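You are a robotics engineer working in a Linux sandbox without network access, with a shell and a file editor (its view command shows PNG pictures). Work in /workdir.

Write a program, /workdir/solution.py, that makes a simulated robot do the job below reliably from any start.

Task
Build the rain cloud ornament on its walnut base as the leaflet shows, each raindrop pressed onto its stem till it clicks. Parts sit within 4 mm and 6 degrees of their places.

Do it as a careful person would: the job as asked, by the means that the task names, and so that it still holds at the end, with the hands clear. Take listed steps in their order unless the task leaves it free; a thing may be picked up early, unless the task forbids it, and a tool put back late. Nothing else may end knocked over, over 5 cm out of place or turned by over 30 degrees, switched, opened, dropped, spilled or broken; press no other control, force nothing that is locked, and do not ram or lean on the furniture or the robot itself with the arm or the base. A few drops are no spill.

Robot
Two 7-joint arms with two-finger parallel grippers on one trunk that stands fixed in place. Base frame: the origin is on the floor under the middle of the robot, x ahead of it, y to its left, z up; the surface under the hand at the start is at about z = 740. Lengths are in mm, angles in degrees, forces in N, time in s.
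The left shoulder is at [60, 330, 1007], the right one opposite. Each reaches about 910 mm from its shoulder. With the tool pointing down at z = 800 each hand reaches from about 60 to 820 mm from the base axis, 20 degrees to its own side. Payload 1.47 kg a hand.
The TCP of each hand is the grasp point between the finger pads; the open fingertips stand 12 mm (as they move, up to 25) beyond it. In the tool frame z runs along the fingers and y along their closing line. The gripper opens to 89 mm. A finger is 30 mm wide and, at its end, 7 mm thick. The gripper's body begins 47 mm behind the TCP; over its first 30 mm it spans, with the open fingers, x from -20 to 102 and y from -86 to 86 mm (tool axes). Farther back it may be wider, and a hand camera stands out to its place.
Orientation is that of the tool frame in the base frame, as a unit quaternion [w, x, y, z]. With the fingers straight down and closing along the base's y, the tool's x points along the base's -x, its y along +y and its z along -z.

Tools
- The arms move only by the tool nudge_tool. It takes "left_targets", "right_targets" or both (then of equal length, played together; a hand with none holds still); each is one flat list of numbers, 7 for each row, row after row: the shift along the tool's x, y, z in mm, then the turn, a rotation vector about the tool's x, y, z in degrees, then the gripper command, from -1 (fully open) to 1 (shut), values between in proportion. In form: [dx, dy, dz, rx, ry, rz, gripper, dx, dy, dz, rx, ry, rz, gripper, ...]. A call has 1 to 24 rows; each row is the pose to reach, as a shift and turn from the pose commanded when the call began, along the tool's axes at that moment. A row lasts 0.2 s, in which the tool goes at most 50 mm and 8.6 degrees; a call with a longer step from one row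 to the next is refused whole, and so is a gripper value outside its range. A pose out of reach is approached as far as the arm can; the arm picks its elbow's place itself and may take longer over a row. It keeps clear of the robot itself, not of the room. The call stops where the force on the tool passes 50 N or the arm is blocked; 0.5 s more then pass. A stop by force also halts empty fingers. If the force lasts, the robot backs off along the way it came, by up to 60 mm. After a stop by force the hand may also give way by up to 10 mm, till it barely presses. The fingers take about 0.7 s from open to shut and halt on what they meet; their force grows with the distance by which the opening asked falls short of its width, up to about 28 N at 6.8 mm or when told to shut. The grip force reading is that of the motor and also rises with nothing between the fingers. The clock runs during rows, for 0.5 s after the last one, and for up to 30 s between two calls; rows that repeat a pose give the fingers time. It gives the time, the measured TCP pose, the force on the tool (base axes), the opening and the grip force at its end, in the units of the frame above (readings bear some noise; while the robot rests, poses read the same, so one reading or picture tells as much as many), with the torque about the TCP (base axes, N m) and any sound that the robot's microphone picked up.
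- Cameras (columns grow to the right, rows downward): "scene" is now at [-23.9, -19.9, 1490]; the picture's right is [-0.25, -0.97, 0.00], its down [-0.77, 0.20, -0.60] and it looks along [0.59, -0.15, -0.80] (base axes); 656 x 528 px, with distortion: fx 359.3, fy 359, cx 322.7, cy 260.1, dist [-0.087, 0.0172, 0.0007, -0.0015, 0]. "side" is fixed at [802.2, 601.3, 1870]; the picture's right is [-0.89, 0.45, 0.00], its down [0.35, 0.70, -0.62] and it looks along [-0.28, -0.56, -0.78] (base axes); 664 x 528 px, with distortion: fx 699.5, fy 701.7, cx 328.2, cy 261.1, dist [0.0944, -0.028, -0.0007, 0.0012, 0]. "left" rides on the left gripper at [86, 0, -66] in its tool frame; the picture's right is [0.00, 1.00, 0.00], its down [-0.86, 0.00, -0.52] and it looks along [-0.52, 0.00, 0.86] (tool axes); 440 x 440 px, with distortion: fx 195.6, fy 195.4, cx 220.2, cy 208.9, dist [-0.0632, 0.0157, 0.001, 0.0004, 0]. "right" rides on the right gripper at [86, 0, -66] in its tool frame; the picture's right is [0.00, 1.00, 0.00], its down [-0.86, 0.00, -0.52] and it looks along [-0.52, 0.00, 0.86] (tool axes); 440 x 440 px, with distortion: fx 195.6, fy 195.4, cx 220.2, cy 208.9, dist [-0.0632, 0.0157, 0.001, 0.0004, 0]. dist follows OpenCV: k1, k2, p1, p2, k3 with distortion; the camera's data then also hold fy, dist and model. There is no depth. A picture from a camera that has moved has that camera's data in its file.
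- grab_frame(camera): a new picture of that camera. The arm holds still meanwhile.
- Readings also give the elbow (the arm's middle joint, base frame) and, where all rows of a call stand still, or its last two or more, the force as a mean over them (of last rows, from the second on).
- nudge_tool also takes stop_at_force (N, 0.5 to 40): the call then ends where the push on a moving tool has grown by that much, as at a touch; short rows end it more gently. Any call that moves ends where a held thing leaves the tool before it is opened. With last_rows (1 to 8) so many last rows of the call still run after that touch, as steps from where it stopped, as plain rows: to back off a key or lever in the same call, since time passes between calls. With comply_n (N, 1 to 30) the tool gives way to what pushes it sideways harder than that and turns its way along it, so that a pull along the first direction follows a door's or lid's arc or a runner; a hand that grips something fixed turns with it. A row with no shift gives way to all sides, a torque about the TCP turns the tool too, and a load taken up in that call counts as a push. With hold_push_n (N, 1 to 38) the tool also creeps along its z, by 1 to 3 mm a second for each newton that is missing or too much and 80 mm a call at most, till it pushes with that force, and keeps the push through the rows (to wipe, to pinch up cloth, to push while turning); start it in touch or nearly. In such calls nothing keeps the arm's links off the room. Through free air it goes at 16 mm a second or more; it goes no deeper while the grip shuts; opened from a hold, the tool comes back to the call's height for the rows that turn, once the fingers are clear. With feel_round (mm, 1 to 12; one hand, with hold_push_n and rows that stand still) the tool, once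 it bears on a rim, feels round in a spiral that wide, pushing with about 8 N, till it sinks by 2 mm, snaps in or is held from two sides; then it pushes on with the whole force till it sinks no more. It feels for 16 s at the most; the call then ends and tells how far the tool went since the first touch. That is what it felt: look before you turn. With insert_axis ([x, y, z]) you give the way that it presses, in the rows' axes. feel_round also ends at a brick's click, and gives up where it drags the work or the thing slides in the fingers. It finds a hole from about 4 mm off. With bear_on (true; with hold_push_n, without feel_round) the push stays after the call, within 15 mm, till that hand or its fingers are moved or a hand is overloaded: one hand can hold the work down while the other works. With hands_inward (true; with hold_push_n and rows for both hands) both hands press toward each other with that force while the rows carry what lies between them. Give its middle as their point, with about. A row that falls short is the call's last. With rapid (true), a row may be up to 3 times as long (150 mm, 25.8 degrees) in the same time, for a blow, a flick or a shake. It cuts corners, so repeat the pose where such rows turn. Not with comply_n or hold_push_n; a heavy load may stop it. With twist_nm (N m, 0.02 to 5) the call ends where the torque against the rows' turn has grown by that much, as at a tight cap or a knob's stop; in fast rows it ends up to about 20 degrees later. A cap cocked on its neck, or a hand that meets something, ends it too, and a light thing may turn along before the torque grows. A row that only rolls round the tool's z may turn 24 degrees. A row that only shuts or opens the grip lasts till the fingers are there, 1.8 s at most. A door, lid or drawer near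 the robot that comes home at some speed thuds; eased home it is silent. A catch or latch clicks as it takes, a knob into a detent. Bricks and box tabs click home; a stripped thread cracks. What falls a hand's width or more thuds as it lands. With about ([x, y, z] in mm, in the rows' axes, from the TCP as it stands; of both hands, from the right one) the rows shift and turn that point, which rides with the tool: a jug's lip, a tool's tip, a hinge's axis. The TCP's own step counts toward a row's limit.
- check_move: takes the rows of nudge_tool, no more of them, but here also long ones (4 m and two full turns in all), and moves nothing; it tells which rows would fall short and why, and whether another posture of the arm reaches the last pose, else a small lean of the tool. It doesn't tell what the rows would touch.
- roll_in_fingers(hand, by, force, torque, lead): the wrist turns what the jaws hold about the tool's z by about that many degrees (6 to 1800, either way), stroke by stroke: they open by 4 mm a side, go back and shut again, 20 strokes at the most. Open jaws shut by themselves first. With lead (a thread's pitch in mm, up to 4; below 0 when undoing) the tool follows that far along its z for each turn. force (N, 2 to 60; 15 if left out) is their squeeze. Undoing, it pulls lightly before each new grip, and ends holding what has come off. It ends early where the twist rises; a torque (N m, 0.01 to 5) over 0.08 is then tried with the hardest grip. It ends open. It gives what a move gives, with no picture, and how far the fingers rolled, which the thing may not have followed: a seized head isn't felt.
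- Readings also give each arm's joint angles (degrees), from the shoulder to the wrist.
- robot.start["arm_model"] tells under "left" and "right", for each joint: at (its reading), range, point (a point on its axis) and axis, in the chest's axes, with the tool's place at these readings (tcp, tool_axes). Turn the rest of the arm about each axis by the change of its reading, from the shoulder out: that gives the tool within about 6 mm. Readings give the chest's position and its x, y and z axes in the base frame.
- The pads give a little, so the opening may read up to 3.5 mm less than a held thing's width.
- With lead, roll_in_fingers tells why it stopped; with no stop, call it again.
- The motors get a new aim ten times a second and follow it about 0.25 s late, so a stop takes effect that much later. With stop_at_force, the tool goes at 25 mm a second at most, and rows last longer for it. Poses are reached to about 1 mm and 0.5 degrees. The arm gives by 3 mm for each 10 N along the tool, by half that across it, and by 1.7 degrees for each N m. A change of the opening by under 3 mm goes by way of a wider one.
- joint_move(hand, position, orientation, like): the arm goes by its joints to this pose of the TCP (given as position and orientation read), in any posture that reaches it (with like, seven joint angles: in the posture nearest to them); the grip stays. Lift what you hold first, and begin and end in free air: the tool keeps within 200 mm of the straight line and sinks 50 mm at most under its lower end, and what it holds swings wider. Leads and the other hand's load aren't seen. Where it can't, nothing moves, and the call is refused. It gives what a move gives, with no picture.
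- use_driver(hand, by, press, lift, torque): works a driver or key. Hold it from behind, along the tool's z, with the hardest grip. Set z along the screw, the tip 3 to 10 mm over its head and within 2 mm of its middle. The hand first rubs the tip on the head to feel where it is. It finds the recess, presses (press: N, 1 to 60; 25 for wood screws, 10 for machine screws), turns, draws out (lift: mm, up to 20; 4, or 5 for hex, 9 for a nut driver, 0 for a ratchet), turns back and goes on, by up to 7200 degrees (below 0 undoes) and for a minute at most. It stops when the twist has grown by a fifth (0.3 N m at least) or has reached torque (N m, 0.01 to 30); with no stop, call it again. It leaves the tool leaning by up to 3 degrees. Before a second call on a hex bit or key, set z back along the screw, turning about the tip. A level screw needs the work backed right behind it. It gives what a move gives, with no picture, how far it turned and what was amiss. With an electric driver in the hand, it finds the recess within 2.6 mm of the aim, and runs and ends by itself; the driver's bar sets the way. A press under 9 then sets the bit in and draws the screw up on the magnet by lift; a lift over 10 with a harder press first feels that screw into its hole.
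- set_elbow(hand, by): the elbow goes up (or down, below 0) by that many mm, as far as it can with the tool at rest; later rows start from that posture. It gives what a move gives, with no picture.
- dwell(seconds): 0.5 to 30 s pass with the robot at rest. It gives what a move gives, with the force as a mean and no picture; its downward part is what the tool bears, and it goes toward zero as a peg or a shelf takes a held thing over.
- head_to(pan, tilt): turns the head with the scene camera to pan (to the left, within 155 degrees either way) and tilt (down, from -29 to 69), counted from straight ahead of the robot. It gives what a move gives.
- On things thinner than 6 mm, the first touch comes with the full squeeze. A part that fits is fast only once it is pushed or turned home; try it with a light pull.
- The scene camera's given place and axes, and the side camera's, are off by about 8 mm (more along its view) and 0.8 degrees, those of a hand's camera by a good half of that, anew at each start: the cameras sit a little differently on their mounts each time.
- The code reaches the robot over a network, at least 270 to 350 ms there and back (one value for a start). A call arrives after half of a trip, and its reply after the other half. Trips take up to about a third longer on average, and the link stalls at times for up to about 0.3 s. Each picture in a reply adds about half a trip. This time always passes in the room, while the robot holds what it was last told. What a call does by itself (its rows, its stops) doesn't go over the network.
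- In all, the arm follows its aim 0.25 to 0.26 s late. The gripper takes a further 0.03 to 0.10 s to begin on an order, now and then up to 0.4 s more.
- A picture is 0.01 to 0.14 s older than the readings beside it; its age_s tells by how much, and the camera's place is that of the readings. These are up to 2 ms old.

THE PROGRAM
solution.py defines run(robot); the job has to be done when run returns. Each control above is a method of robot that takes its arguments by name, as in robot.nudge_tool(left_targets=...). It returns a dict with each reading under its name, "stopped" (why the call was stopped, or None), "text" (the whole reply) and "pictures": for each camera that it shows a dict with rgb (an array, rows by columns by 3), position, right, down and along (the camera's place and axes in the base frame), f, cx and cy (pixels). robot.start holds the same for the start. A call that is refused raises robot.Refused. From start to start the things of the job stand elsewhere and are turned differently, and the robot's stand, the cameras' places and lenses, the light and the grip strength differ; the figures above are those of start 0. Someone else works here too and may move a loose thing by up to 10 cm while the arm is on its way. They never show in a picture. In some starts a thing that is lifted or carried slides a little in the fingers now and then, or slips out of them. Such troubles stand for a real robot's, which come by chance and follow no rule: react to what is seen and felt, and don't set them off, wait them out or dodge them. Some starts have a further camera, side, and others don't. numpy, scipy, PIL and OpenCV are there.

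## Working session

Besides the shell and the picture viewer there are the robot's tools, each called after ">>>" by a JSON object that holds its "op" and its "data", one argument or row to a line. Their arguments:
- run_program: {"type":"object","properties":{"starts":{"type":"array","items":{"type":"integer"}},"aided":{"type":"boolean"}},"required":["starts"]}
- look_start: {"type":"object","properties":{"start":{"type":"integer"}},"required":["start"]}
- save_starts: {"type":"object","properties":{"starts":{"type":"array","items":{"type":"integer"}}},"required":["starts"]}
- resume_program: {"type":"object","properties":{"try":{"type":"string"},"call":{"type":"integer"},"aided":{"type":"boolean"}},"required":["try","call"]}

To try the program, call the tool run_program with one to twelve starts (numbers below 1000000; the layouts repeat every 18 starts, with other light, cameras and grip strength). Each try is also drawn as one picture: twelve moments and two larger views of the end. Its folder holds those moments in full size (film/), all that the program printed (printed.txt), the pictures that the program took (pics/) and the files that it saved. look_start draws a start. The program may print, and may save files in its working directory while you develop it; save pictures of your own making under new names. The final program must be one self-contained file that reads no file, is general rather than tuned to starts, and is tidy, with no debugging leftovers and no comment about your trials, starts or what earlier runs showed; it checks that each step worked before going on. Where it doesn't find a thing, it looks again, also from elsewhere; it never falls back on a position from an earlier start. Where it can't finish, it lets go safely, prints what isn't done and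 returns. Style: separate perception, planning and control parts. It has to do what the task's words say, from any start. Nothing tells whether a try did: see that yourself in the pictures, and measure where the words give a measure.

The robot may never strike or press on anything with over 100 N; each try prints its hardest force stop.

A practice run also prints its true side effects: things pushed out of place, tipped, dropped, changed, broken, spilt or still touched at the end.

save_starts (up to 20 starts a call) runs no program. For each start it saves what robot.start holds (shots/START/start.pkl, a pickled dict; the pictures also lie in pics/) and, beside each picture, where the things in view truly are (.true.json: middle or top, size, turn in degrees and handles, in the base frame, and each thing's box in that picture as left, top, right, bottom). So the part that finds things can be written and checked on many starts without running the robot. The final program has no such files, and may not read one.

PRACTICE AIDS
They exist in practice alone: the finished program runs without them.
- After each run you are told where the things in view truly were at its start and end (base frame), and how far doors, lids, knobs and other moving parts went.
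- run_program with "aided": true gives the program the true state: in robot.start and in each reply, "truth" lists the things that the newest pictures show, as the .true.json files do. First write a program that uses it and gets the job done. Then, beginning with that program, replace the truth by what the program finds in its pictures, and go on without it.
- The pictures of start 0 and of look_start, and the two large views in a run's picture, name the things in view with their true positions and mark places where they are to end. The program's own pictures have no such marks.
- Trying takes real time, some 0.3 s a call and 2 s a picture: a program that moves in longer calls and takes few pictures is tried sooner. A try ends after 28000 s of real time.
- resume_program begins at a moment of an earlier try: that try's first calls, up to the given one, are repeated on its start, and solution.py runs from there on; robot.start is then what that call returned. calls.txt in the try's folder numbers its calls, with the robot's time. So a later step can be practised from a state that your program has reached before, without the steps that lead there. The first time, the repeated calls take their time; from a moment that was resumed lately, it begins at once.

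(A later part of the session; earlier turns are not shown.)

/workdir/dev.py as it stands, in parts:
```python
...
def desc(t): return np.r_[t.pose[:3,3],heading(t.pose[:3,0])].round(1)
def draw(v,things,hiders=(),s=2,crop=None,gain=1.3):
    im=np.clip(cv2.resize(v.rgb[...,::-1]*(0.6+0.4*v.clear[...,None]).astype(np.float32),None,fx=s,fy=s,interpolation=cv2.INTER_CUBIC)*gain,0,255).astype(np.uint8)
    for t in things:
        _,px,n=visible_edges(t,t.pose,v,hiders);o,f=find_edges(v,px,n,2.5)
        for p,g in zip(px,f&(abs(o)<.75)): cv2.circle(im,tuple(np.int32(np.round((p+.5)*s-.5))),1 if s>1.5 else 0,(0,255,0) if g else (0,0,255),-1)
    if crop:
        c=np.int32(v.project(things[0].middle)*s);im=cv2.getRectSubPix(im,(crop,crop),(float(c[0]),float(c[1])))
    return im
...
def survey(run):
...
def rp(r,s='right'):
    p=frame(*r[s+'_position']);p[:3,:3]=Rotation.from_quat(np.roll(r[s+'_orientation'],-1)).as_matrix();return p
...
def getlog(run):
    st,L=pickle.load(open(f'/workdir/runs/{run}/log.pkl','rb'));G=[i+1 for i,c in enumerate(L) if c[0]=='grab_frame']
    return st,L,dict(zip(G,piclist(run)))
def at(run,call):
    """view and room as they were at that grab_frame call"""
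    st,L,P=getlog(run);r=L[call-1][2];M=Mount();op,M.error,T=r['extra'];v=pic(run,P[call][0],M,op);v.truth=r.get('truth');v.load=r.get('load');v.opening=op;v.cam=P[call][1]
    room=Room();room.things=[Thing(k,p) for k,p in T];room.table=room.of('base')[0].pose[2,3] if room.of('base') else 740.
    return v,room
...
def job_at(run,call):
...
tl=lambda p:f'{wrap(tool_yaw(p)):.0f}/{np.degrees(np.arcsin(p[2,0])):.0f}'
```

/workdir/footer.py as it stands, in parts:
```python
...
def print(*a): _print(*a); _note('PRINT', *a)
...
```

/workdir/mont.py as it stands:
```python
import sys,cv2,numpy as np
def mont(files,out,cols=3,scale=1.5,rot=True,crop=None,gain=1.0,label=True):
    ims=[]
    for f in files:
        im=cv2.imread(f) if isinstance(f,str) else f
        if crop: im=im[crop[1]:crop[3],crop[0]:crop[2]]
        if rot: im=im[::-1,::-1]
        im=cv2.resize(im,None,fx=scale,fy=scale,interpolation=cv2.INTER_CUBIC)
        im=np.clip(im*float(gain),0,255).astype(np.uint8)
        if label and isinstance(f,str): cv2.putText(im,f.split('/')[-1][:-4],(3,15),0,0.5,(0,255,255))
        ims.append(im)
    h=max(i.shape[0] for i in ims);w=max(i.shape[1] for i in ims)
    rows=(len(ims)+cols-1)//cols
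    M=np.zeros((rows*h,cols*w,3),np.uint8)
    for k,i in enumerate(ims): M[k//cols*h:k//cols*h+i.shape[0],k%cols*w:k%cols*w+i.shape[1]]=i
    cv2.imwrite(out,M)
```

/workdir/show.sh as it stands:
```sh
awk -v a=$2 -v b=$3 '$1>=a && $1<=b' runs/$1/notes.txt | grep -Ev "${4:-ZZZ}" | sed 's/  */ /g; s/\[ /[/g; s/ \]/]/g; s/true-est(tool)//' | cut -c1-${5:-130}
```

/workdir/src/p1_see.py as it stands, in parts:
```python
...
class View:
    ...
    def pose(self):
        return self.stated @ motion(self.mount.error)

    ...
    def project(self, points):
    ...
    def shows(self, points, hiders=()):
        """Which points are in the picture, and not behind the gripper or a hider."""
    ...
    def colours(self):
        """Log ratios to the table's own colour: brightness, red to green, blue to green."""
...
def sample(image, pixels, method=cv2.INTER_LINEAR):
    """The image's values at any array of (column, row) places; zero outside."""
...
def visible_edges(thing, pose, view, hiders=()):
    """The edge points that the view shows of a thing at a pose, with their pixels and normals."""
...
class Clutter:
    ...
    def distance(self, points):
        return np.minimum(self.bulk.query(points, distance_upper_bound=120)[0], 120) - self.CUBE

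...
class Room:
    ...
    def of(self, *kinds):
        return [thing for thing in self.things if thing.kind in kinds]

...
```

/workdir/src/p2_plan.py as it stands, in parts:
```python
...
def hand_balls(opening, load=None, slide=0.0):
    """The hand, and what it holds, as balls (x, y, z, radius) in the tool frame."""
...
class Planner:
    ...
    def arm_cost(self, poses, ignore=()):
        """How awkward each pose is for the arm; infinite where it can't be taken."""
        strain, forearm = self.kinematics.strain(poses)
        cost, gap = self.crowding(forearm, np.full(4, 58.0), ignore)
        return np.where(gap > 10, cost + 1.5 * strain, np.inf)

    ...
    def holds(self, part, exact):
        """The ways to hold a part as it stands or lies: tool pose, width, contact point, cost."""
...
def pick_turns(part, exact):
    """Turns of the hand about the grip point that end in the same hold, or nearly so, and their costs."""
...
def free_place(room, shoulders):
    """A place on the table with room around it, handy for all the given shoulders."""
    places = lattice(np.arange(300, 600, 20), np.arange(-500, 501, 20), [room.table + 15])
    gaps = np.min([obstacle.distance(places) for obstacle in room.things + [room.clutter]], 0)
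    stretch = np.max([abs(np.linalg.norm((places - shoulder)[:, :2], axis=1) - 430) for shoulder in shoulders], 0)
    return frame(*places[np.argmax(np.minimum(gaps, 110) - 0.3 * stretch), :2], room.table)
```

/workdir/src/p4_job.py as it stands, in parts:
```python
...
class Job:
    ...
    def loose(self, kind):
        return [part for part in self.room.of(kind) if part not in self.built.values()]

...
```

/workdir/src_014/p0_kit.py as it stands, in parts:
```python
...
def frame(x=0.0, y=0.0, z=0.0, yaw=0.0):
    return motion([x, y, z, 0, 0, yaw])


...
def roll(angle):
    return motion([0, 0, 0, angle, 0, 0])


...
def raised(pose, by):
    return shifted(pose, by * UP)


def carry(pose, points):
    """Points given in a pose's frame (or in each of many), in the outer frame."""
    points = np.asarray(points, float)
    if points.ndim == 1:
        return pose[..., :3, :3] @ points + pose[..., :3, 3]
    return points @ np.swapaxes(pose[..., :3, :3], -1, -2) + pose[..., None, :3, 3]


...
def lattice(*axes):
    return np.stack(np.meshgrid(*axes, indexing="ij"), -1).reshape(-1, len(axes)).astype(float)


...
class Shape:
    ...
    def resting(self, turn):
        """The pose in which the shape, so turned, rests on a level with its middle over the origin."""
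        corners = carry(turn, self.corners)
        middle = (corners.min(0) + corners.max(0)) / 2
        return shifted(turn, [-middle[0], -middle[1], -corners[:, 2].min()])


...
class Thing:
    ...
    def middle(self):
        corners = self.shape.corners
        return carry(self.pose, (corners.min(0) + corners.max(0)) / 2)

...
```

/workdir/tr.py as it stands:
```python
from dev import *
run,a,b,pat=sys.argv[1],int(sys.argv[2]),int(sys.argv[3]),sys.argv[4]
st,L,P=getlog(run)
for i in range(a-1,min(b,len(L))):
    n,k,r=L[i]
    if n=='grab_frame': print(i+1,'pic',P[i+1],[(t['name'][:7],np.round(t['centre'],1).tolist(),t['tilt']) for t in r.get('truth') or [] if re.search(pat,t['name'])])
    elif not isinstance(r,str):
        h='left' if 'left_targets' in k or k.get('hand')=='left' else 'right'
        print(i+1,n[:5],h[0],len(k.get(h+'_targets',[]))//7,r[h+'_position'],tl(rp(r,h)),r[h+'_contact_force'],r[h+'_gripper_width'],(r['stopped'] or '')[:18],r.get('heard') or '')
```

>>> {"op": "run_program", "data": {
  "starts": [21,28,29,46,47,41,43,27,30,32],
  "aided": true
}}

```text
start 21: the program ran to its end; ended at 806 s after 336 calls; force stops 0; side effects: none; picture: runs/015_start21/film.png
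truly, at the start (base frame, mm): walnut base middle [579.0, -186.0, 753.0], turned 86.0 degrees; brass post middle [642.0, 110.0, 832.0], turned -90.0 degrees; brass post middle [642.0, -10.0, 832.0], turned -90.0 degrees; short stem middle [598.0, 90.0, 775.0], turned -90.0 degrees; long stem middle [642.0, 70.0, 795.0], turned -90.0 degrees; short stem middle [598.0, 50.0, 775.0], turned -90.0 degrees; long stem middle [642.0, 30.0, 795.0], turned -90.0 degrees; short stem middle [598.0, 10.0, 775.0], turned -90.0 degrees; white cloud middle [728.0, -444.0, 793.0], turned -62.0 degrees; small gray cloud middle [540.0, -410.0, 779.0], turned -90.0 degrees; sun middle [540.0, -500.0, 790.0], turned -90.0 degrees; raindrop middle [527.0, 66.0, 758.0], turned 57.0 degrees; raindrop middle [447.0, -204.0, 758.0], turned 116.0 degrees; raindrop middle [476.0, -155.0, 758.0], turned 71.0 degrees; raindrop middle [482.0, 200.0, 758.0], turned 16.0 degrees; raindrop middle [417.0, -395.0, 758.0], turned 148.0 degrees
truly, at the end (base frame, mm): walnut base middle [579.0, -186.0, 753.0], turned 86.0 degrees; brass post middle [587.0, -76.0, 835.0], turned -64.0 degrees; brass post middle [571.0, -296.0, 835.0], turned -109.0 degrees; short stem middle [579.0, -186.0, 778.0], turned -109.0 degrees; long stem middle [581.0, -150.0, 798.0], turned -64.0 degrees; short stem middle [573.0, -258.0, 778.0], turned -126.0 degrees; long stem middle [576.0, -222.0, 798.0], turned -140.0 degrees; short stem middle [584.0, -115.0, 778.0], turned -110.0 degrees; white cloud middle [578.0, -186.0, 956.0], turned 86.0 degrees; small gray cloud middle [574.0, -246.0, 1002.0], turned 86.0 degrees; sun middle [582.0, -126.0, 1013.0], turned 86.0 degrees; raindrop middle [573.0, -258.0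, 817.0], turned 27.0 degrees; raindrop middle [584.0, -115.0, 817.0], turned 128.0 degrees; raindrop middle [576.0, -222.0, 857.0], turned 58.0 degrees; raindrop middle [579.0, -186.0, 817.0], turned -25.0 degrees; raindrop middle [581.0, -150.0, 857.0], turned -22.0 degrees
raindrop at +36 mm: the raindrop slipped out of the fingers
The ornament is built.
t 806.0 cpu 65

start 28: the program ran to its end; ended at 821 s after 325 calls; force stops 0; side effects: none; picture: runs/015_start28/film.png
truly, at the start (base frame, mm): walnut base middle [417.0, -348.0, 753.0], turned -86.0 degrees; brass post middle [692.0, 60.0, 832.0], turned -90.0 degrees; brass post middle [692.0, -60.0, 832.0], turned -90.0 degrees; short stem middle [648.0, 40.0, 775.0], turned -90.0 degrees; long stem middle [692.0, 20.0, 795.0], turned -90.0 degrees; short stem middle [648.0, 0.0, 775.0], turned -90.0 degrees; long stem middle [692.0, -20.0, 795.0], turned -90.0 degrees; short stem middle [648.0, -40.0, 775.0], turned -90.0 degrees; white cloud middle [675.0, -339.0, 793.0], turned -89.0 degrees; small gray cloud middle [590.0, -460.0, 779.0], turned -90.0 degrees; sun middle [590.0, -550.0, 790.0], turned -90.0 degrees; raindrop middle [548.0, -125.0, 758.0], turned -175.0 degrees; raindrop middle [763.0, -176.0, 758.0], turned 64.0 degrees; raindrop middle [729.0, 87.0, 758.0], turned -38.0 degrees; raindrop middle [778.0, -36.0, 758.0], turned -52.0 degrees; raindrop middle [548.0, 18.0, 758.0], turned 106.0 degrees
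truly, at the end (base frame, mm): walnut base middle [417.0, -349.0, 753.0], turned -86.0 degrees; brass post middle [424.0, -459.0, 835.0], turned -71.0 degrees; brass post middle [409.0, -239.0, 835.0], turned 13.0 degrees; short stem middle [411.0, -277.0, 778.0], turned 169.0 degrees; long stem middle [414.0, -313.0, 798.0], turned -56.0 degrees; short stem middle [417.0, -348.0, 778.0], turned 115.0 degrees; long stem middle [419.0, -385.0, 798.0], turned 124.0 degrees; short stem middle [422.0, -420.0, 778.0], turned 155.0 degrees; white cloud middle [417.0, -349.0, 956.0], turned -86.0 degrees; small gray cloud middle [412.0, -290.0, 1002.0], turned -86.0 degrees; sun middle [421.0, -409.0, 1013.0], turned -86.0 degrees; raindrop middle [411.0, -277.0, 817.0], turned 160.0 degrees; raindrop middle [422.0, -420.0, 817.0], turned 122.0 degrees; raindrop middle [419.0, -385.0, 857.0], turned -34.0 degrees; raindrop middle [414.0, -313.0, 857.0], turned -23.0 degrees; raindrop middle [417.0, -348.0, 817.0], turned 77.0 degrees
The ornament is built.
t 820.5 cpu 57

start 29: the program ran to its end; ended at 769 s after 317 calls; force stops 0; side effects: none; picture: runs/015_start29/film.png
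truly, at the start (base frame, mm): walnut base middle [538.0, -144.0, 753.0], turned -4.0 degrees; brass post middle [692.0, 110.0, 832.0], turned -90.0 degrees; brass post middle [692.0, -10.0, 832.0], turned -90.0 degrees; short stem middle [648.0, 90.0, 775.0], turned -90.0 degrees; long stem middle [692.0, 70.0, 795.0], turned -90.0 degrees; short stem middle [648.0, 50.0, 775.0], turned -90.0 degrees; long stem middle [692.0, 30.0, 795.0], turned -90.0 degrees; short stem middle [648.0, 10.0, 775.0], turned -90.0 degrees; white cloud middle [720.0, -415.0, 793.0], turned -66.0 degrees; small gray cloud middle [590.0, -410.0, 779.0], turned -90.0 degrees; sun middle [590.0, -500.0, 790.0], turned -90.0 degrees; raindrop middle [536.0, 144.0, 758.0], turned -12.0 degrees; raindrop middle [757.0, -147.0, 758.0], turned -122.0 degrees; raindrop middle [750.0, 145.0, 758.0], turned -160.0 degrees; raindrop middle [558.0, 63.0, 758.0], turned 125.0 degrees; raindrop middle [544.0, -424.0, 758.0], turned -43.0 degrees
truly, at the end (base frame, mm): walnut base middle [538.0, -144.0, 753.0], turned -4.0 degrees; brass post middle [647.0, -151.0, 835.0], turned 135.0 degrees; brass post middle [428.0, -137.0, 835.0], turned -139.0 degrees; short stem middle [538.0, -144.0, 778.0], turned -109.0 degrees; long stem middle [502.0, -142.0, 798.0], turned -64.0 degrees; short stem middle [466.0, -139.0, 778.0], turned -109.0 degrees; long stem middle [574.0, -147.0, 798.0], turned -94.0 degrees; short stem middle [610.0, -149.0, 778.0], turned -108.0 degrees; white cloud middle [537.0, -144.0, 956.0], turned -4.0 degrees; small gray cloud middle [477.0, -140.0, 1002.0], turned -4.0 degrees; sun middle [597.0, -148.0, 1013.0], turned -4.0 degrees; raindrop middle [466.0, -139.0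, 817.0], turned -16.0 degrees; raindrop middle [610.0, -149.0, 817.0], turned -160.0 degrees; raindrop middle [574.0, -147.0, 857.0], turned -34.0 degrees; raindrop middle [538.0, -144.0, 817.0], turned 131.0 degrees; raindrop middle [502.0, -142.0, 857.0], turned -44.0 degrees
raindrop at +36 mm: the post slipped out of the fingers
The ornament is built.
t 768.8 cpu 58

start 46: the program ran to its end; ended at 836 s after 330 calls; force stops 0; side effects: none; picture: runs/015_start46/film.png
truly, at the start (base frame, mm): walnut base middle [417.0, -348.0, 753.0], turned -86.0 degrees; brass post middle [692.0, 60.0, 832.0], turned -90.0 degrees; brass post middle [692.0, -60.0, 832.0], turned -90.0 degrees; short stem middle [648.0, 40.0, 775.0], turned -90.0 degrees; long stem middle [692.0, 20.0, 795.0], turned -90.0 degrees; short stem middle [648.0, 0.0, 775.0], turned -90.0 degrees; long stem middle [692.0, -20.0, 795.0], turned -90.0 degrees; short stem middle [648.0, -40.0, 775.0], turned -90.0 degrees; white cloud middle [675.0, -339.0, 793.0], turned -89.0 degrees; small gray cloud middle [590.0, -460.0, 779.0], turned -90.0 degrees; sun middle [590.0, -550.0, 790.0], turned -90.0 degrees; raindrop middle [548.0, -125.0, 758.0], turned -175.0 degrees; raindrop middle [763.0, -176.0, 758.0], turned 64.0 degrees; raindrop middle [729.0, 86.0, 758.0], turned -38.0 degrees; raindrop middle [778.0, -36.0, 758.0], turned -52.0 degrees; raindrop middle [548.0, 18.0, 758.0], turned 106.0 degrees
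truly, at the end (base frame, mm): walnut base middle [416.0, -348.0, 753.0], turned -86.0 degrees; brass post middle [424.0, -457.0, 835.0], turned -71.0 degrees; brass post middle [408.0, -238.0, 835.0], turned -131.0 degrees; short stem middle [411.0, -276.0, 778.0], turned -176.0 degrees; long stem middle [414.0, -312.0, 798.0], turned -56.0 degrees; short stem middle [416.0, -348.0, 778.0], turned 139.0 degrees; long stem middle [419.0, -384.0, 798.0], turned 139.0 degrees; short stem middle [422.0, -419.0, 778.0], turned 154.0 degrees; white cloud middle [416.0, -348.0, 956.0], turned -86.0 degrees; small gray cloud middle [411.0, -288.0, 1002.0], turned -86.0 degrees; sun middle [420.0, -408.0, 1013.0], turned -86.0 degrees; raindrop middle [411.0, -276.0, 817.0], turned 165.0 degrees; raindrop middle [422.0, -419.0, 817.0], turned 114.0 degrees; raindrop middle [419.0, -384.0, 857.0], turned -19.0 degrees; raindrop middle [414.0, -312.0, 857.0], turned -19.0 degrees; raindrop middle [416.0, -348.0, 817.0], turned 78.0 degrees
The ornament is built.
t 836.3 cpu 59

start 47: the program ran to its end; ended at 883 s after 364 calls; force stops 0; side effects: none; picture: runs/015_start47/film.png
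truly, at the start (base frame, mm): walnut base middle [538.0, -144.0, 753.0], turned -4.0 degrees; brass post middle [692.0, 110.0, 832.0], turned -90.0 degrees; brass post middle [692.0, -10.0, 832.0], turned -90.0 degrees; short stem middle [648.0, 90.0, 775.0], turned -90.0 degrees; long stem middle [692.0, 70.0, 795.0], turned -90.0 degrees; short stem middle [648.0, 50.0, 775.0], turned -90.0 degrees; long stem middle [692.0, 30.0, 795.0], turned -90.0 degrees; short stem middle [648.0, 10.0, 775.0], turned -90.0 degrees; white cloud middle [720.0, -415.0, 793.0], turned -66.0 degrees; small gray cloud middle [590.0, -410.0, 779.0], turned -90.0 degrees; sun middle [590.0, -500.0, 790.0], turned -90.0 degrees; raindrop middle [536.0, 144.0, 758.0], turned -12.0 degrees; raindrop middle [757.0, -147.0, 758.0], turned -122.0 degrees; raindrop middle [750.0, 145.0, 758.0], turned -160.0 degrees; raindrop middle [558.0, 63.0, 758.0], turned 125.0 degrees; raindrop middle [544.0, -424.0, 758.0], turned -43.0 degrees
truly, at the end (base frame, mm): walnut base middle [538.0, -144.0, 753.0], turned -4.0 degrees; brass post middle [648.0, -150.0, 835.0], turned -64.0 degrees; brass post middle [429.0, -136.0, 835.0], turned -139.0 degrees; short stem middle [539.0, -144.0, 778.0], turned -108.0 degrees; long stem middle [502.0, -142.0, 798.0], turned -64.0 degrees; short stem middle [467.0, -139.0, 778.0], turned -94.0 degrees; long stem middle [574.0, -146.0, 798.0], turned -94.0 degrees; short stem middle [610.0, -148.0, 778.0], turned -109.0 degrees; white cloud middle [538.0, -144.0, 956.0], turned -4.0 degrees; small gray cloud middle [479.0, -140.0, 1002.0], turned -4.0 degrees; sun middle [598.0, -148.0, 1013.0], turned -4.0 degrees; raindrop middle [467.0, -139.0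, 817.0], turned -13.0 degrees; raindrop middle [502.0, -142.0, 857.0], turned 176.0 degrees; raindrop middle [574.0, -146.0, 857.0], turned -29.0 degrees; raindrop middle [539.0, -144.0, 817.0], turned 135.0 degrees; raindrop middle [610.0, -148.0, 817.0], turned -50.0 degrees
raindrop at +72 mm: the raindrop slipped out of the fingers
raindrop at -36 mm: the fingers met something on the way to the raindrop
raindrop at -36 mm: the fingers met something on the way to the raindrop
raindrop at -36 mm: the fingers met something on the way to the raindrop
raindrop at -36 mm: the fingers met something on the way to the raindrop
The ornament is built.
t 882.6 cpu 70

start 41: the program ran to its end; ended at 857 s after 355 calls; force stops 0; side effects: none; picture: runs/015_start41/film.png
truly, at the start (base frame, mm): walnut base middle [450.0, -180.0, 753.0], turned -15.0 degrees; brass post middle [642.0, 110.0, 832.0], turned -90.0 degrees; brass post middle [642.0, -10.0, 832.0], turned -90.0 degrees; short stem middle [598.0, 90.0, 775.0], turned -90.0 degrees; long stem middle [642.0, 70.0, 795.0], turned -90.0 degrees; short stem middle [598.0, 50.0, 775.0], turned -90.0 degrees; long stem middle [642.0, 30.0, 795.0], turned -90.0 degrees; short stem middle [598.0, 10.0, 775.0], turned -90.0 degrees; white cloud middle [642.0, -451.0, 793.0], turned -87.0 degrees; small gray cloud middle [540.0, -410.0, 779.0], turned -90.0 degrees; sun middle [540.0, -500.0, 790.0], turned -90.0 degrees; raindrop middle [796.0, 67.0, 758.0], turned 179.0 degrees; raindrop middle [710.0, 101.0, 758.0], turned -68.0 degrees; raindrop middle [384.0, 33.0, 758.0], turned -38.0 degrees; raindrop middle [471.0, -348.0, 758.0], turned -62.0 degrees; raindrop middle [447.0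, -56.0, 758.0], turned -167.0 degrees
truly, at the end (base frame, mm): walnut base middle [450.0, -180.0, 753.0], turned -15.0 degrees; brass post middle [556.0, -209.0, 835.0], turned -90.0 degrees; brass post middle [343.0, -152.0, 835.0], turned -60.0 degrees; short stem middle [380.0, -162.0, 778.0], turned 164.0 degrees; long stem middle [485.0, -189.0, 798.0], turned 15.0 degrees; short stem middle [450.0, -180.0, 778.0], turned -105.0 degrees; long stem middle [415.0, -171.0, 798.0], turned -150.0 degrees; short stem middle [520.0, -199.0, 778.0], turned -119.0 degrees; white cloud middle [450.0, -181.0, 956.0], turned -15.0 degrees; small gray cloud middle [391.0, -166.0, 1002.0], turned -15.0 degrees; sun middle [507.0, -196.0, 1013.0], turned -15.0 degrees; raindrop middle [485.0, -189.0, 857.0], turned 30.0 degrees; raindrop middle [415.0, -171.0, 857.0], turned -151.0 degrees; raindrop middle [380.0, -162.0, 817.0], turned -65.0 degrees; raindrop middle [520.0, -199.0, 817.0], turned -44.0 degrees; raindrop middle [450.0, -180.0, 817.0], turned 176.0 degrees
raindrop at +36 mm: no hand can get at the raindrop
raindrop at +36 mm: no hand can get at the raindrop
The ornament is built.
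t 857.1 cpu 81

start 43: the program ran to its end; ended at 722 s after 295 calls; force stops 0; side effects: none; picture: runs/015_start43/film.png
truly, at the start (base frame, mm): walnut base middle [606.0, -183.0, 753.0], turned -91.0 degrees; brass post middle [642.0, 110.0, 832.0], turned -90.0 degrees; brass post middle [642.0, -10.0, 832.0], turned -90.0 degrees; short stem middle [598.0, 90.0, 775.0], turned -90.0 degrees; long stem middle [642.0, 70.0, 795.0], turned -90.0 degrees; short stem middle [598.0, 50.0, 775.0], turned -90.0 degrees; long stem middle [642.0, 30.0, 795.0], turned -90.0 degrees; short stem middle [598.0, 10.0, 775.0], turned -90.0 degrees; white cloud middle [692.0, -432.0, 793.0], turned -90.0 degrees; small gray cloud middle [540.0, -410.0, 779.0], turned -90.0 degrees; sun middle [540.0, -500.0, 790.0], turned -90.0 degrees; raindrop middle [326.0, -143.0, 758.0], turned -133.0 degrees; raindrop middle [716.0, -133.0, 758.0], turned 165.0 degrees; raindrop middle [747.0, 181.0, 758.0], turned -100.0 degrees; raindrop middle [419.0, 25.0, 758.0], turned 10.0 degrees; raindrop middle [481.0, 78.0, 758.0], turned 133.0 degrees
truly, at the end (base frame, mm): walnut base middle [606.0, -183.0, 753.0], turned -91.0 degrees; brass post middle [605.0, -294.0, 835.0], turned -91.0 degrees; brass post middle [608.0, -73.0, 835.0], turned -76.0 degrees; short stem middle [606.0, -183.0, 778.0], turned -121.0 degrees; long stem middle [606.0, -219.0, 798.0], turned -61.0 degrees; short stem middle [607.0, -111.0, 778.0], turned -105.0 degrees; long stem middle [607.0, -148.0, 798.0], turned -120.0 degrees; short stem middle [606.0, -255.0, 778.0], turned -121.0 degrees; white cloud middle [607.0, -184.0, 956.0], turned -91.0 degrees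; small gray cloud middle [607.0, -124.0, 1002.0], turned -91.0 degrees; sun middle [607.0, -243.0, 1013.0], turned -90.0 degrees; raindrop middle [607.0, -148.0, 857.0], turned 170.0 degrees; raindrop middle [606.0, -255.0, 817.0], turned 130.0 degrees; raindrop middle [606.0, -219.0, 857.0], turned 123.0 degrees; raindrop middle [607.0, -111.0, 817.0], turned -19.0 degrees; raindrop middle [606.0, -183.0, 817.0], turned 94.0 degrees
The ornament is built.
t 721.8 cpu 51

start 27: the program ran to its end; ended at 723 s after 303 calls; force stops 0; side effects: none; picture: runs/015_start27/film.png
truly, at the start (base frame, mm): walnut base middle [379.0, -283.0, 753.0], turned -168.0 degrees; brass post middle [642.0, 110.0, 832.0], turned -90.0 degrees; brass post middle [642.0, -10.0, 832.0], turned -90.0 degrees; short stem middle [598.0, 90.0, 775.0], turned -90.0 degrees; long stem middle [642.0, 70.0, 795.0], turned -90.0 degrees; short stem middle [598.0, 50.0, 775.0], turned -90.0 degrees; long stem middle [642.0, 30.0, 795.0], turned -90.0 degrees; short stem middle [598.0, 10.0, 775.0], turned -90.0 degrees; white cloud middle [655.0, -443.0, 793.0], turned -114.0 degrees; small gray cloud middle [540.0, -410.0, 779.0], turned -90.0 degrees; sun middle [540.0, -500.0, 790.0], turned -90.0 degrees; raindrop middle [519.0, 102.0, 758.0], turned 158.0 degrees; raindrop middle [314.0, 17.0, 758.0], turned 112.0 degrees; raindrop middle [603.0, -245.0, 758.0], turned -25.0 degrees; raindrop middle [351.0, -155.0, 758.0], turned -169.0 degrees; raindrop middle [410.0, -57.0, 758.0], turned 91.0 degrees
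truly, at the end (base frame, mm): walnut base middle [379.0, -282.0, 753.0], turned -168.0 degrees; brass post middle [271.0, -305.0, 835.0], turned -18.0 degrees; brass post middle [486.0, -258.0, 835.0], turned -77.0 degrees; short stem middle [449.0, -266.0, 778.0], turned -167.0 degrees; long stem middle [344.0, -289.0, 798.0], turned 42.0 degrees; short stem middle [379.0, -282.0, 778.0], turned 147.0 degrees; long stem middle [414.0, -274.0, 798.0], turned 147.0 degrees; short stem middle [309.0, -297.0, 778.0], turned 147.0 degrees; white cloud middle [379.0, -281.0, 956.0], turned -168.0 degrees; small gray cloud middle [437.0, -268.0, 1002.0], turned -168.0 degrees; sun middle [321.0, -293.0, 1013.0], turned -168.0 degrees; raindrop middle [414.0, -274.0, 857.0], turned 70.0 degrees; raindrop middle [344.0, -289.0, 857.0], turned 66.0 degrees; raindrop middle [379.0, -282.0, 817.0], turned 25.0 degrees; raindrop middle [309.0, -297.0, 817.0], turned 163.0 degrees; raindrop middle [449.0, -266.0, 817.0], turned 63.0 degrees
raindrop at +0 mm: the raindrop is no longer where it was
The ornament is built.
t 722.5 cpu 54

start 30: the program ran to its end; ended at 684 s after 277 calls; force stops 0; side effects: none; picture: runs/015_start30/film.png
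truly, at the start (base frame, mm): walnut base middle [570.0, -326.0, 753.0], turned 179.0 degrees; brass post middle [692.0, 60.0, 832.0], turned -90.0 degrees; brass post middle [692.0, -60.0, 832.0], turned -90.0 degrees; short stem middle [648.0, 40.0, 775.0], turned -90.0 degrees; long stem middle [692.0, 20.0, 795.0], turned -90.0 degrees; short stem middle [648.0, 0.0, 775.0], turned -90.0 degrees; long stem middle [692.0, -20.0, 795.0], turned -90.0 degrees; short stem middle [648.0, -40.0, 775.0], turned -90.0 degrees; white cloud middle [675.0, -533.0, 793.0], turned -84.0 degrees; small gray cloud middle [590.0, -460.0, 779.0], turned -90.0 degrees; sun middle [590.0, -550.0, 790.0], turned -90.0 degrees; raindrop middle [456.0, -54.0, 758.0], turned -74.0 degrees; raindrop middle [549.0, -241.0, 758.0], turned -72.0 degrees; raindrop middle [596.0, -106.0, 758.0], turned 78.0 degrees; raindrop middle [683.0, -158.0, 758.0], turned 8.0 degrees; raindrop middle [534.0, -75.0, 758.0], turned -132.0 degrees
truly, at the end (base frame, mm): walnut base middle [570.0, -325.0, 753.0], turned 179.0 degrees; brass post middle [460.0, -325.0, 835.0], turned -91.0 degrees; brass post middle [680.0, -327.0, 835.0], turned -76.0 degrees; short stem middle [570.0, -325.0, 778.0], turned -121.0 degrees; long stem middle [606.0, -326.0, 798.0], turned -61.0 degrees; short stem middle [642.0, -326.0, 778.0], turned -121.0 degrees; long stem middle [534.0, -325.0, 798.0], turned -121.0 degrees; short stem middle [498.0, -325.0, 778.0], turned -151.0 degrees; white cloud middle [570.0, -326.0, 956.0], turned 179.0 degrees; small gray cloud middle [630.0, -326.0, 1002.0], turned 179.0 degrees; sun middle [510.0, -326.0, 1013.0], turned 179.0 degrees; raindrop middle [642.0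, -326.0, 817.0], turned -108.0 degrees; raindrop middle [534.0, -325.0, 857.0], turned -154.0 degrees; raindrop middle [606.0, -326.0, 857.0], turned 17.0 degrees; raindrop middle [570.0, -325.0, 817.0], turned -31.0 degrees; raindrop middle [498.0, -325.0, 817.0], turned -161.0 degrees
The ornament is built.
t 684.2 cpu 49

start 32: the program ran to its end; ended at 650 s after 270 calls; force stops 0; side effects: none; picture: runs/015_start32/film.png
truly, at the start (base frame, mm): walnut base middle [570.0, -223.0, 753.0], turned -89.0 degrees; brass post middle [642.0, 60.0, 832.0], turned -90.0 degrees; brass post middle [642.0, -60.0, 832.0], turned -90.0 degrees; short stem middle [598.0, 40.0, 775.0], turned -90.0 degrees; long stem middle [642.0, 20.0, 795.0], turned -90.0 degrees; short stem middle [598.0, 0.0, 775.0], turned -90.0 degrees; long stem middle [642.0, -20.0, 795.0], turned -90.0 degrees; short stem middle [598.0, -40.0, 775.0], turned -90.0 degrees; white cloud middle [678.0, -417.0, 793.0], turned -90.0 degrees; small gray cloud middle [540.0, -460.0, 779.0], turned -90.0 degrees; sun middle [540.0, -550.0, 790.0], turned -90.0 degrees; raindrop middle [515.0, 135.0, 758.0], turned 175.0 degrees; raindrop middle [365.0, -8.0, 758.0], turned -49.0 degrees; raindrop middle [452.0, -38.0, 758.0], turned 21.0 degrees; raindrop middle [406.0, -177.0, 758.0], turned -158.0 degrees; raindrop middle [504.0, 52.0, 758.0], turned 150.0 degrees
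truly, at the end (base frame, mm): walnut base middle [571.0, -223.0, 753.0], turned -89.0 degrees; brass post middle [573.0, -333.0, 835.0], turned -88.0 degrees; brass post middle [568.0, -113.0, 835.0], turned -74.0 degrees; short stem middle [571.0, -223.0, 778.0], turned -119.0 degrees; long stem middle [571.0, -259.0, 798.0], turned -119.0 degrees; short stem middle [569.0, -151.0, 778.0], turned -103.0 degrees; long stem middle [570.0, -187.0, 798.0], turned -119.0 degrees; short stem middle [572.0, -295.0, 778.0], turned -119.0 degrees; white cloud middle [572.0, -223.0, 956.0], turned -89.0 degrees; small gray cloud middle [570.0, -163.0, 1002.0], turned -89.0 degrees; sun middle [573.0, -282.0, 1013.0], turned -89.0 degrees; raindrop middle [571.0, -259.0, 857.0], turned 112.0 degrees; raindrop middle [570.0, -187.0, 857.0], turned -102.0 degrees; raindrop middle [569.0, -151.0, 817.0], turned -7.0 degrees; raindrop middle [572.0, -295.0, 817.0], turned -175.0 degrees; raindrop middle [571.0, -223.0, 817.0], turned 114.0 degrees
The ornament is built.
t 650.2 cpu 44
```

```bash
cd /workdir; cp -r src src_015; F="feel 4|track base True|INSERT|held|HEARD snap|feel 3|tally raindrop|UNWIND"; a=$(grep -m1 "slipped" runs/015_start47/notes.txt | cut -d' ' -f1); ./show.sh 015_start47 $a $((a+90)) "$F" 105| head -36; echo; a=$(grep -m1 "no hand" runs/015_start41/notes.txt | cut -d' ' -f1); ./show.sh 015_start41 $((a-1)) $((a+75)) "$F" 110 | head -16
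```

```text
156 t376 PRINT raindrop at +72 mm: the raindrop slipped out of the fingers
159 t381 SEARCH raindrop [657.3 -170. 918.3]
173 t411 FOUND True [794.7 -263.7 750.2] [-0.29, -0.92, -0.28] {'name': 'raindrop', 'centre': [794.0, -26
173 t411 TAKE r raindrop [542. -425. 768.] yaw3 tilt7 cost1.2
175 t420 track raindrop True 0.91 [-0.2 -0.2 0.] true-est [-0.6 0.3 0.1]
187 t444 SEATED ('raindrop', 72) [608. -148. 879.] yaw-4 tilt7 [29 21 -11 106 2 45 21]
187 t444 TAKE r raindrop [795. -263. 770.] yaw72 tilt45 cost2.3
189 t451 track raindrop True 0.96 [-0.1 0.1 0.1] true-est [-0.7 0.9 -0.2]
190 t454 PRINT raindrop at -36 mm: the fingers met something on the way to the raindrop
193 t459 TAKE r raindrop [795. -263. 770.] yaw72 tilt45 cost2.2
195 t461 track raindrop True 0.97 [-0. -0.1 -0.] true-est [-0.6 1. -0.2]
196 t465 PRINT raindrop at -36 mm: the fingers met something on the way to the raindrop
199 t470 TAKE r raindrop [795. -263. 770.] yaw72 tilt45 cost2.7
201 t472 track raindrop True 0.93 [-0. -0.1 -0.1] true-est [-0.5 1. -0.2]
202 t476 PRINT raindrop at -36 mm: the fingers met something on the way to the raindrop
205 t481 TAKE r raindrop [795. -263. 770.] yaw72 tilt45 cost2.3
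207 t483 track raindrop True 0.98 [0.1 0.1 0.] true-est [-0.7 0.9 -0.2]
209 t489 PRINT raindrop at -36 mm: the fingers met something on the way to the raindrop
212 t494 TAKE r raindrop [795. -263. 770.] yaw72 tilt45 cost3.0
214 t496 track raindrop True 0.98 [0. 0.1 0.1] true-est [-0.7 0.9 -0.2]
227 t525 SEATED ('raindrop', -36) [486. -136. 919.] yaw161 tilt-61 [20 -4 21 145 -91 48 -46]
227 t525 TAKE r post [687. 110. 849.] yaw-180 tilt-30 cost1.0
232 t545 TAKE l raindrop [747. 142. 771.] yaw46 tilt30 cost1.2
237 t563 track raindrop True 1.00 [-0. 0.7 0.] true-est [-0.2 1. 0.1]
241 t573 SETDOWN left [325. 3. 773.] yaw-149 tilt30

203 t486 SEATED ('raindrop', -36) [419. -173. 919.] yaw-15 tilt-15 [-28 -3 47 126 11 68 27]
203 t486 PRINT raindrop at +36 mm: no hand can get at the raindrop
206 t492 SEARCH raindrop [795.3 67.8 757.6]
218 t517 FOUND True [795. 67.8 757.6] [0.0, 0.0, 1.0] {'name': 'raindrop', 'centre': [796.0, 67.0, 758.0], 'si
218 t517 PRINT raindrop at +36 mm: no hand can get at the raindrop
221 t526 SEARCH raindrop [795. 67.8 757.6]
231 t546 FOUND True [795. 67.9 757.6] [0.0, 0.0, 1.0] {'name': 'raindrop', 'centre': [796.0, 67.0, 758.0], 'si
231 t546 TAKE l raindrop [790. 69. 769.] yaw-16 tilt15 cost3.2
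235 t565 tight [68, 68, 68, 68, 68, 68, 68, 68, 68, 68, 68, 68, 68, 68, 68, 68, 68, 68, 68, 68, 68, 68, 64, 64
239 t575 track raindrop True 1.00 [0.2 0.2 0.] true-est [1.2 -0.7 0.4]
243 t585 SETDOWN left [344. 22. 769.] yaw-151 tilt15
243 t585 tight [7, 19, 48, 64, 50, 50, 59, 68, 68, 68, 68, 68, 68, 68, 68, 68, 68, 68, 68, 68, 68, 68, 68, 68,
250 t604 TAKE r raindrop [341. 18. 768.] yaw-16 tilt-7 cost0.9
259 t631 track raindrop True 0.99 [-1.1 0.3 -0.] true-est [0.2 -0.6 0.4]
273 t659 SEATED ('raindrop', 36) [486. -188. 918.] yaw-30 tilt-7 [31 3 -15 121 6 61 41]
273 t659 TAKE r post [643. -13. 849.] yaw-75 tilt-30 cost1.0
```

```bash
cd /workdir; python tr.py 015_start47 188 218 'zzz' | grep -E "^(188|190|196|202|208|209|215|216|217) " | cut -c1-100; cat > t37.py <<'E'
from dev import *
run='015_start47';st,L,P=getlog(run);print(L[189][2]['stopped'],L[189][2]['right_moment'],L[189][2]['right_joint angles'])
J=job_at(run,189);w=rp(L[189][2]);H=hand_balls(39);C=carry(w,H[:,:3])
print(sorted((round(float((t.distance(C)-H[:,3]).min())),t.kind,H[(t.distance(C)-H[:,3]).argmin()].round().tolist()) for t in J.room.things)[:3])
v,room=at(run,189);cv2.imwrite('pics/a.png',draw(v,room.of('raindrop','leaflet'),s=1.2))
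run='015_start41';J=job_at(run,203);p=J.loose('raindrop')[0];step=('raindrop',36)
place=free_place(J.room,[a.kinematics.shoulder for a in J.arms]);goal=place@p.shape.resting(p.pose)
for A in J.arms[:1]:
    PL=A.planner;H=list(PL.holds(p,False));P=np.array([h[0] for h in H]);T,_=pick_turns(p,False);pv=frame(*H[0][2]);picks=(pv@T@np.linalg.inv(pv))[None]@P[:,None];picks=picks.reshape(-1,4,4);hb=hand_balls(39)
    s=np.isfinite(PL.arm_cost(picks)+PL.arm_cost(raised(picks,62)));print(A.side,'reach',s.sum())
    C=np.concatenate([carry(raised(picks,r),hb[:,:3]) for r in(0,31,62)],1);R=np.tile(hb[:,3],3);s&=(C[...,2]-R).min(1)>739
    G={(t.kind,*np.int32(t.middle[:2]).tolist()):(t.distance(C)-R).min(1) for t in J.room.things if t is not p};G['clutter',]=(J.room.clutter.distance(C)-R).min(1)
    K=list(G);M=np.array([G[k] for k in K])
    for i in np.argsort(-np.where(s,M.min(0),-99))[:4]: print('  ',tl(picks[i]),[(K[j],int(M[j,i])) for j in np.argsort(M[:,i])[:3]])
E
python t37.py
```

```text
188 nudge r 20 [796.0, -262.2, 828.5] 72/45 [0.0, -1.3, 0.3] 39.0  
190 nudge r 3 [796.8, -261.2, 798.4] 72/45 [-0.5, -0.2, -0.6] 39.0 stopped in row 2 ( 
196 nudge r 3 [795.3, -263.4, 788.9] 72/45 [0.0, -0.1, -0.6] 39.0 stopped in row 3 ( 
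202 nudge r 3 [794.7, -262.9, 780.3] 72/45 [0.2, -0.3, 0.9] 39.3 stopped in row 3 ( 
208 nudge r 3 [794.9, -263.2, 776.7] 72/45 [0.2, 0.0, 2.2] 39.0  
209 nudge r 6 [795.2, -263.1, 775.6] 72/45 [0.0, 0.0, 0.9] 39.2 stopped in row 5 ( 
215 nudge r 3 [794.9, -262.5, 776.4] 72/45 [0.6, -0.4, 0.7] 39.3  
216 nudge r 6 [793.5, -262.6, 768.7] 72/45 [-0.7, -0.5, 0.4] 39.0  
217 nudge r 3 [793.8, -262.6, 768.9] 72/45 [0.1, -0.8, -0.5] 23.9  
stopped in row 2 (right hand): the force on the tool changed by as much as was asked; the commanded pose now lies on the row's line, as far along as the tool got [0.0, 0.0, -0.01] [-14.4, 64.1, 17.1, 58.2, 35.9, 55.4, -100.2]
[(13, 'leaflet', [0.0, 23.0, 20.0, 4.0]), (16, 'raindrop', [-12.0, -23.0, 20.0, 4.0]), (31, 'white cloud', [-37.0, 0.0, -112.0, 22.0])]
left reach 64
   172/-15 [(('leaflet', 810, -193), -2), (('post', 641, 111), 15), (('rack', 619, 51), 34)]
   -8/15 [(('leaflet', 810, -193), -2), (('post', 641, 111), 63), (('clutter',), 68)]
   -23/15 [(('leaflet', 810, -193), -3), (('post', 641, 111), 63), (('clutter',), 68)]
   7/53 [(('leaflet', 810, -193), -11), (('post', 641, 111), 8), (('post', 641, -8), 9)]
```

View /workdir/pics/a.png

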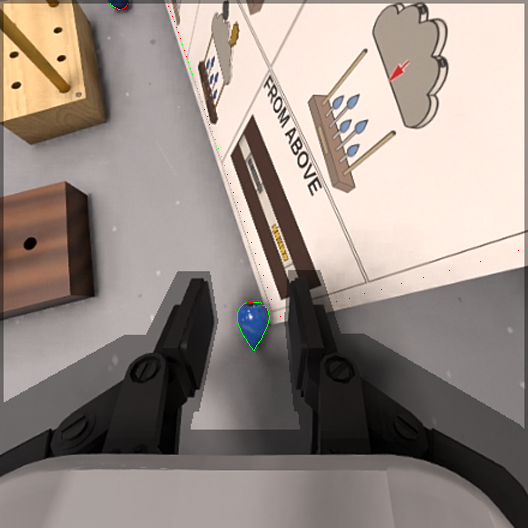

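```bash
cd /workdir; cat > t38.py <<'E'
from dev import *
ims=[]
for run in ('015_start47','015_start41','015_start21','015_start30'):
    room,M,views,ov=survey(run);l=min(room.of('leaflet'),key=lambda t:t.pose[1,3]);print(run,[desc(t) for t in room.of('leaflet')])
    v=max(views,key=lambda v:len(visible_edges(l,l.pose,v,room.things)[0]))
    # rectified view of the leaflet plane
    g=lattice(np.arange(340,-40,-1.6),np.arange(-250,250,1.6));p=carry(l.pose@roll(60),np.c_[g[:,1],g[:,0],0*g[:,0]])
    for w in (v,ov):
        im=np.ascontiguousarray(sample(w.rgb,w.project(p)).reshape(238,313,3)[...,::-1].astype(np.uint8));cv2.rectangle(im,(25,21),(287,212),(0,0,255),1);ims.append(im)
cv2.imwrite('pics/a.png',np.vstack([np.hstack(ims[::2]),np.hstack(ims[1::2])]))
E
python t38.py; grep -n '"leaflet": lambda' src/p1_see.py
```

```text
015_start47 [array([810.8, -52.8, 740. , -88.7]), array([811.8, 541.1, 740. , -89.5])]
015_start41 [array([ 733.8, -192.6,  740. ,  -90.9]), array([759.9, 537.3, 740. , -89.5])]
015_start21 [array([759.4, 537.5, 740. , -89.7]), array([742.7,  -2.1, 740. , -90.7])]
015_start30 [array([813.6, 486.4, 740. , -90.7]), array([821.9, -91.7, 740. , -89.6])]
141:    "leaflet": lambda light, red, blue: (light - 0.2, 0.22 - abs(red), 0.28 - abs(blue)),
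```

View /workdir/pics/a.png

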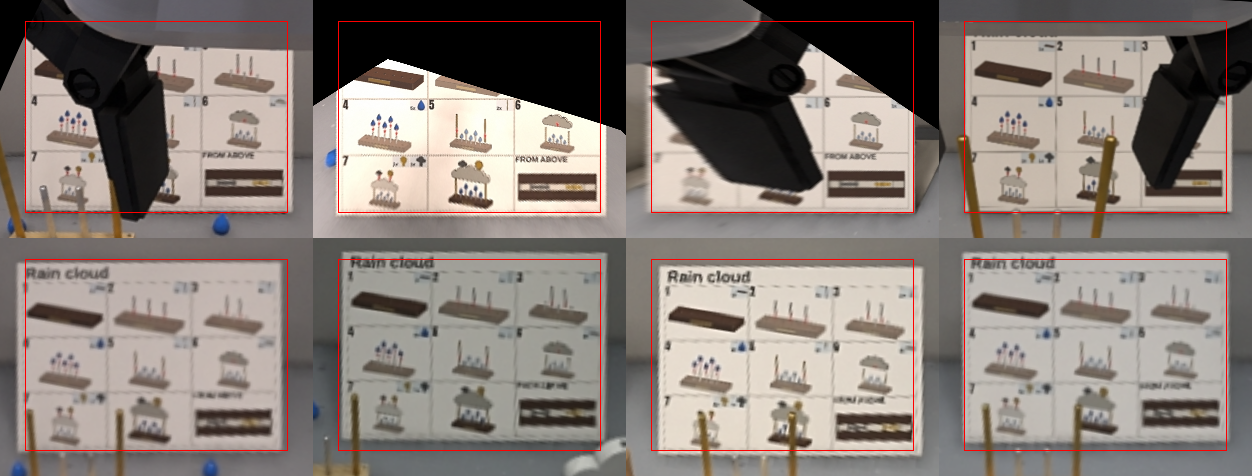

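```bash
cd /workdir; cat > t39.py <<'E'
from dev import *
for run in ('015_start47','015_start29','015_start41','014_start23','015_start21','015_start30'):
    room,M,views,ov=survey(run);l=min(room.of('leaflet'),key=lambda t:t.pose[1,3]);out=[]
    D=np.arange(-20,20.1,1)
    for P,n in((lattice([-210],np.arange(10,200,6),[0]),[-1,0,0]),(lattice([210],np.arange(10,200,6),[0]),[1,0,0]),(lattice(np.arange(-200,0,6),[0],[0]),[0,-1,0]),(lattice(np.arange(0,200,6),[0],[0]),[0,-1,0])):
        S=[]
        for v in views:
            F=l.pose@roll(60);m=v.shows(carry(F,P),[t for t in room.things if t is not l])
            S.append(sample(v.colours[...,0].astype(np.float32),v.project(np.array([carry(F,P[m]+d*np.array(n)) for d in D]))))
        S=np.hstack(S);g=np.clip(S[:-4]-S[4:],-.2,.2).mean(1) if S.size else np.zeros(37);out.append((int(D[2:-2][g.argmax()]),round(float(g.max()),2),S.shape[1]))
    print(run,desc(l),out)
E
python t39.py
```

```text
015_start47 [810.8 -52.8 740.  -88.7] [(0, 0.17, 128), (10, 0.17, 89), (0, 0.13, 200), (0, 0.15, 250)]
015_start29 [809.  -52.4 740.  -88.9] [(1, 0.17, 130), (9, 0.17, 96), (0, 0.19, 199), (1, 0.16, 271)]
015_start41 [ 733.8 -192.6  740.   -90.9] [(1, 0.15, 158), (7, 0.16, 136), (-2, 0.15, 334), (-2, 0.16, 275)]
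014_start23 [ 736.6 -194.3  740.   -90.1] [(-1, 0.18, 171), (12, 0.13, 72), (-1, 0.17, 280), (1, 0.16, 194)]
015_start21 [742.7  -2.1 740.  -90.7] [(1, 0.16, 119), (4, 0.11, 184), (0, 0.17, 301), (0, 0.15, 337)]
015_start30 [821.9 -91.7 740.  -89.6] [(0, 0.17, 80), (4, 0.14, 73), (0, 0.16, 164), (-1, 0.18, 230)]
```

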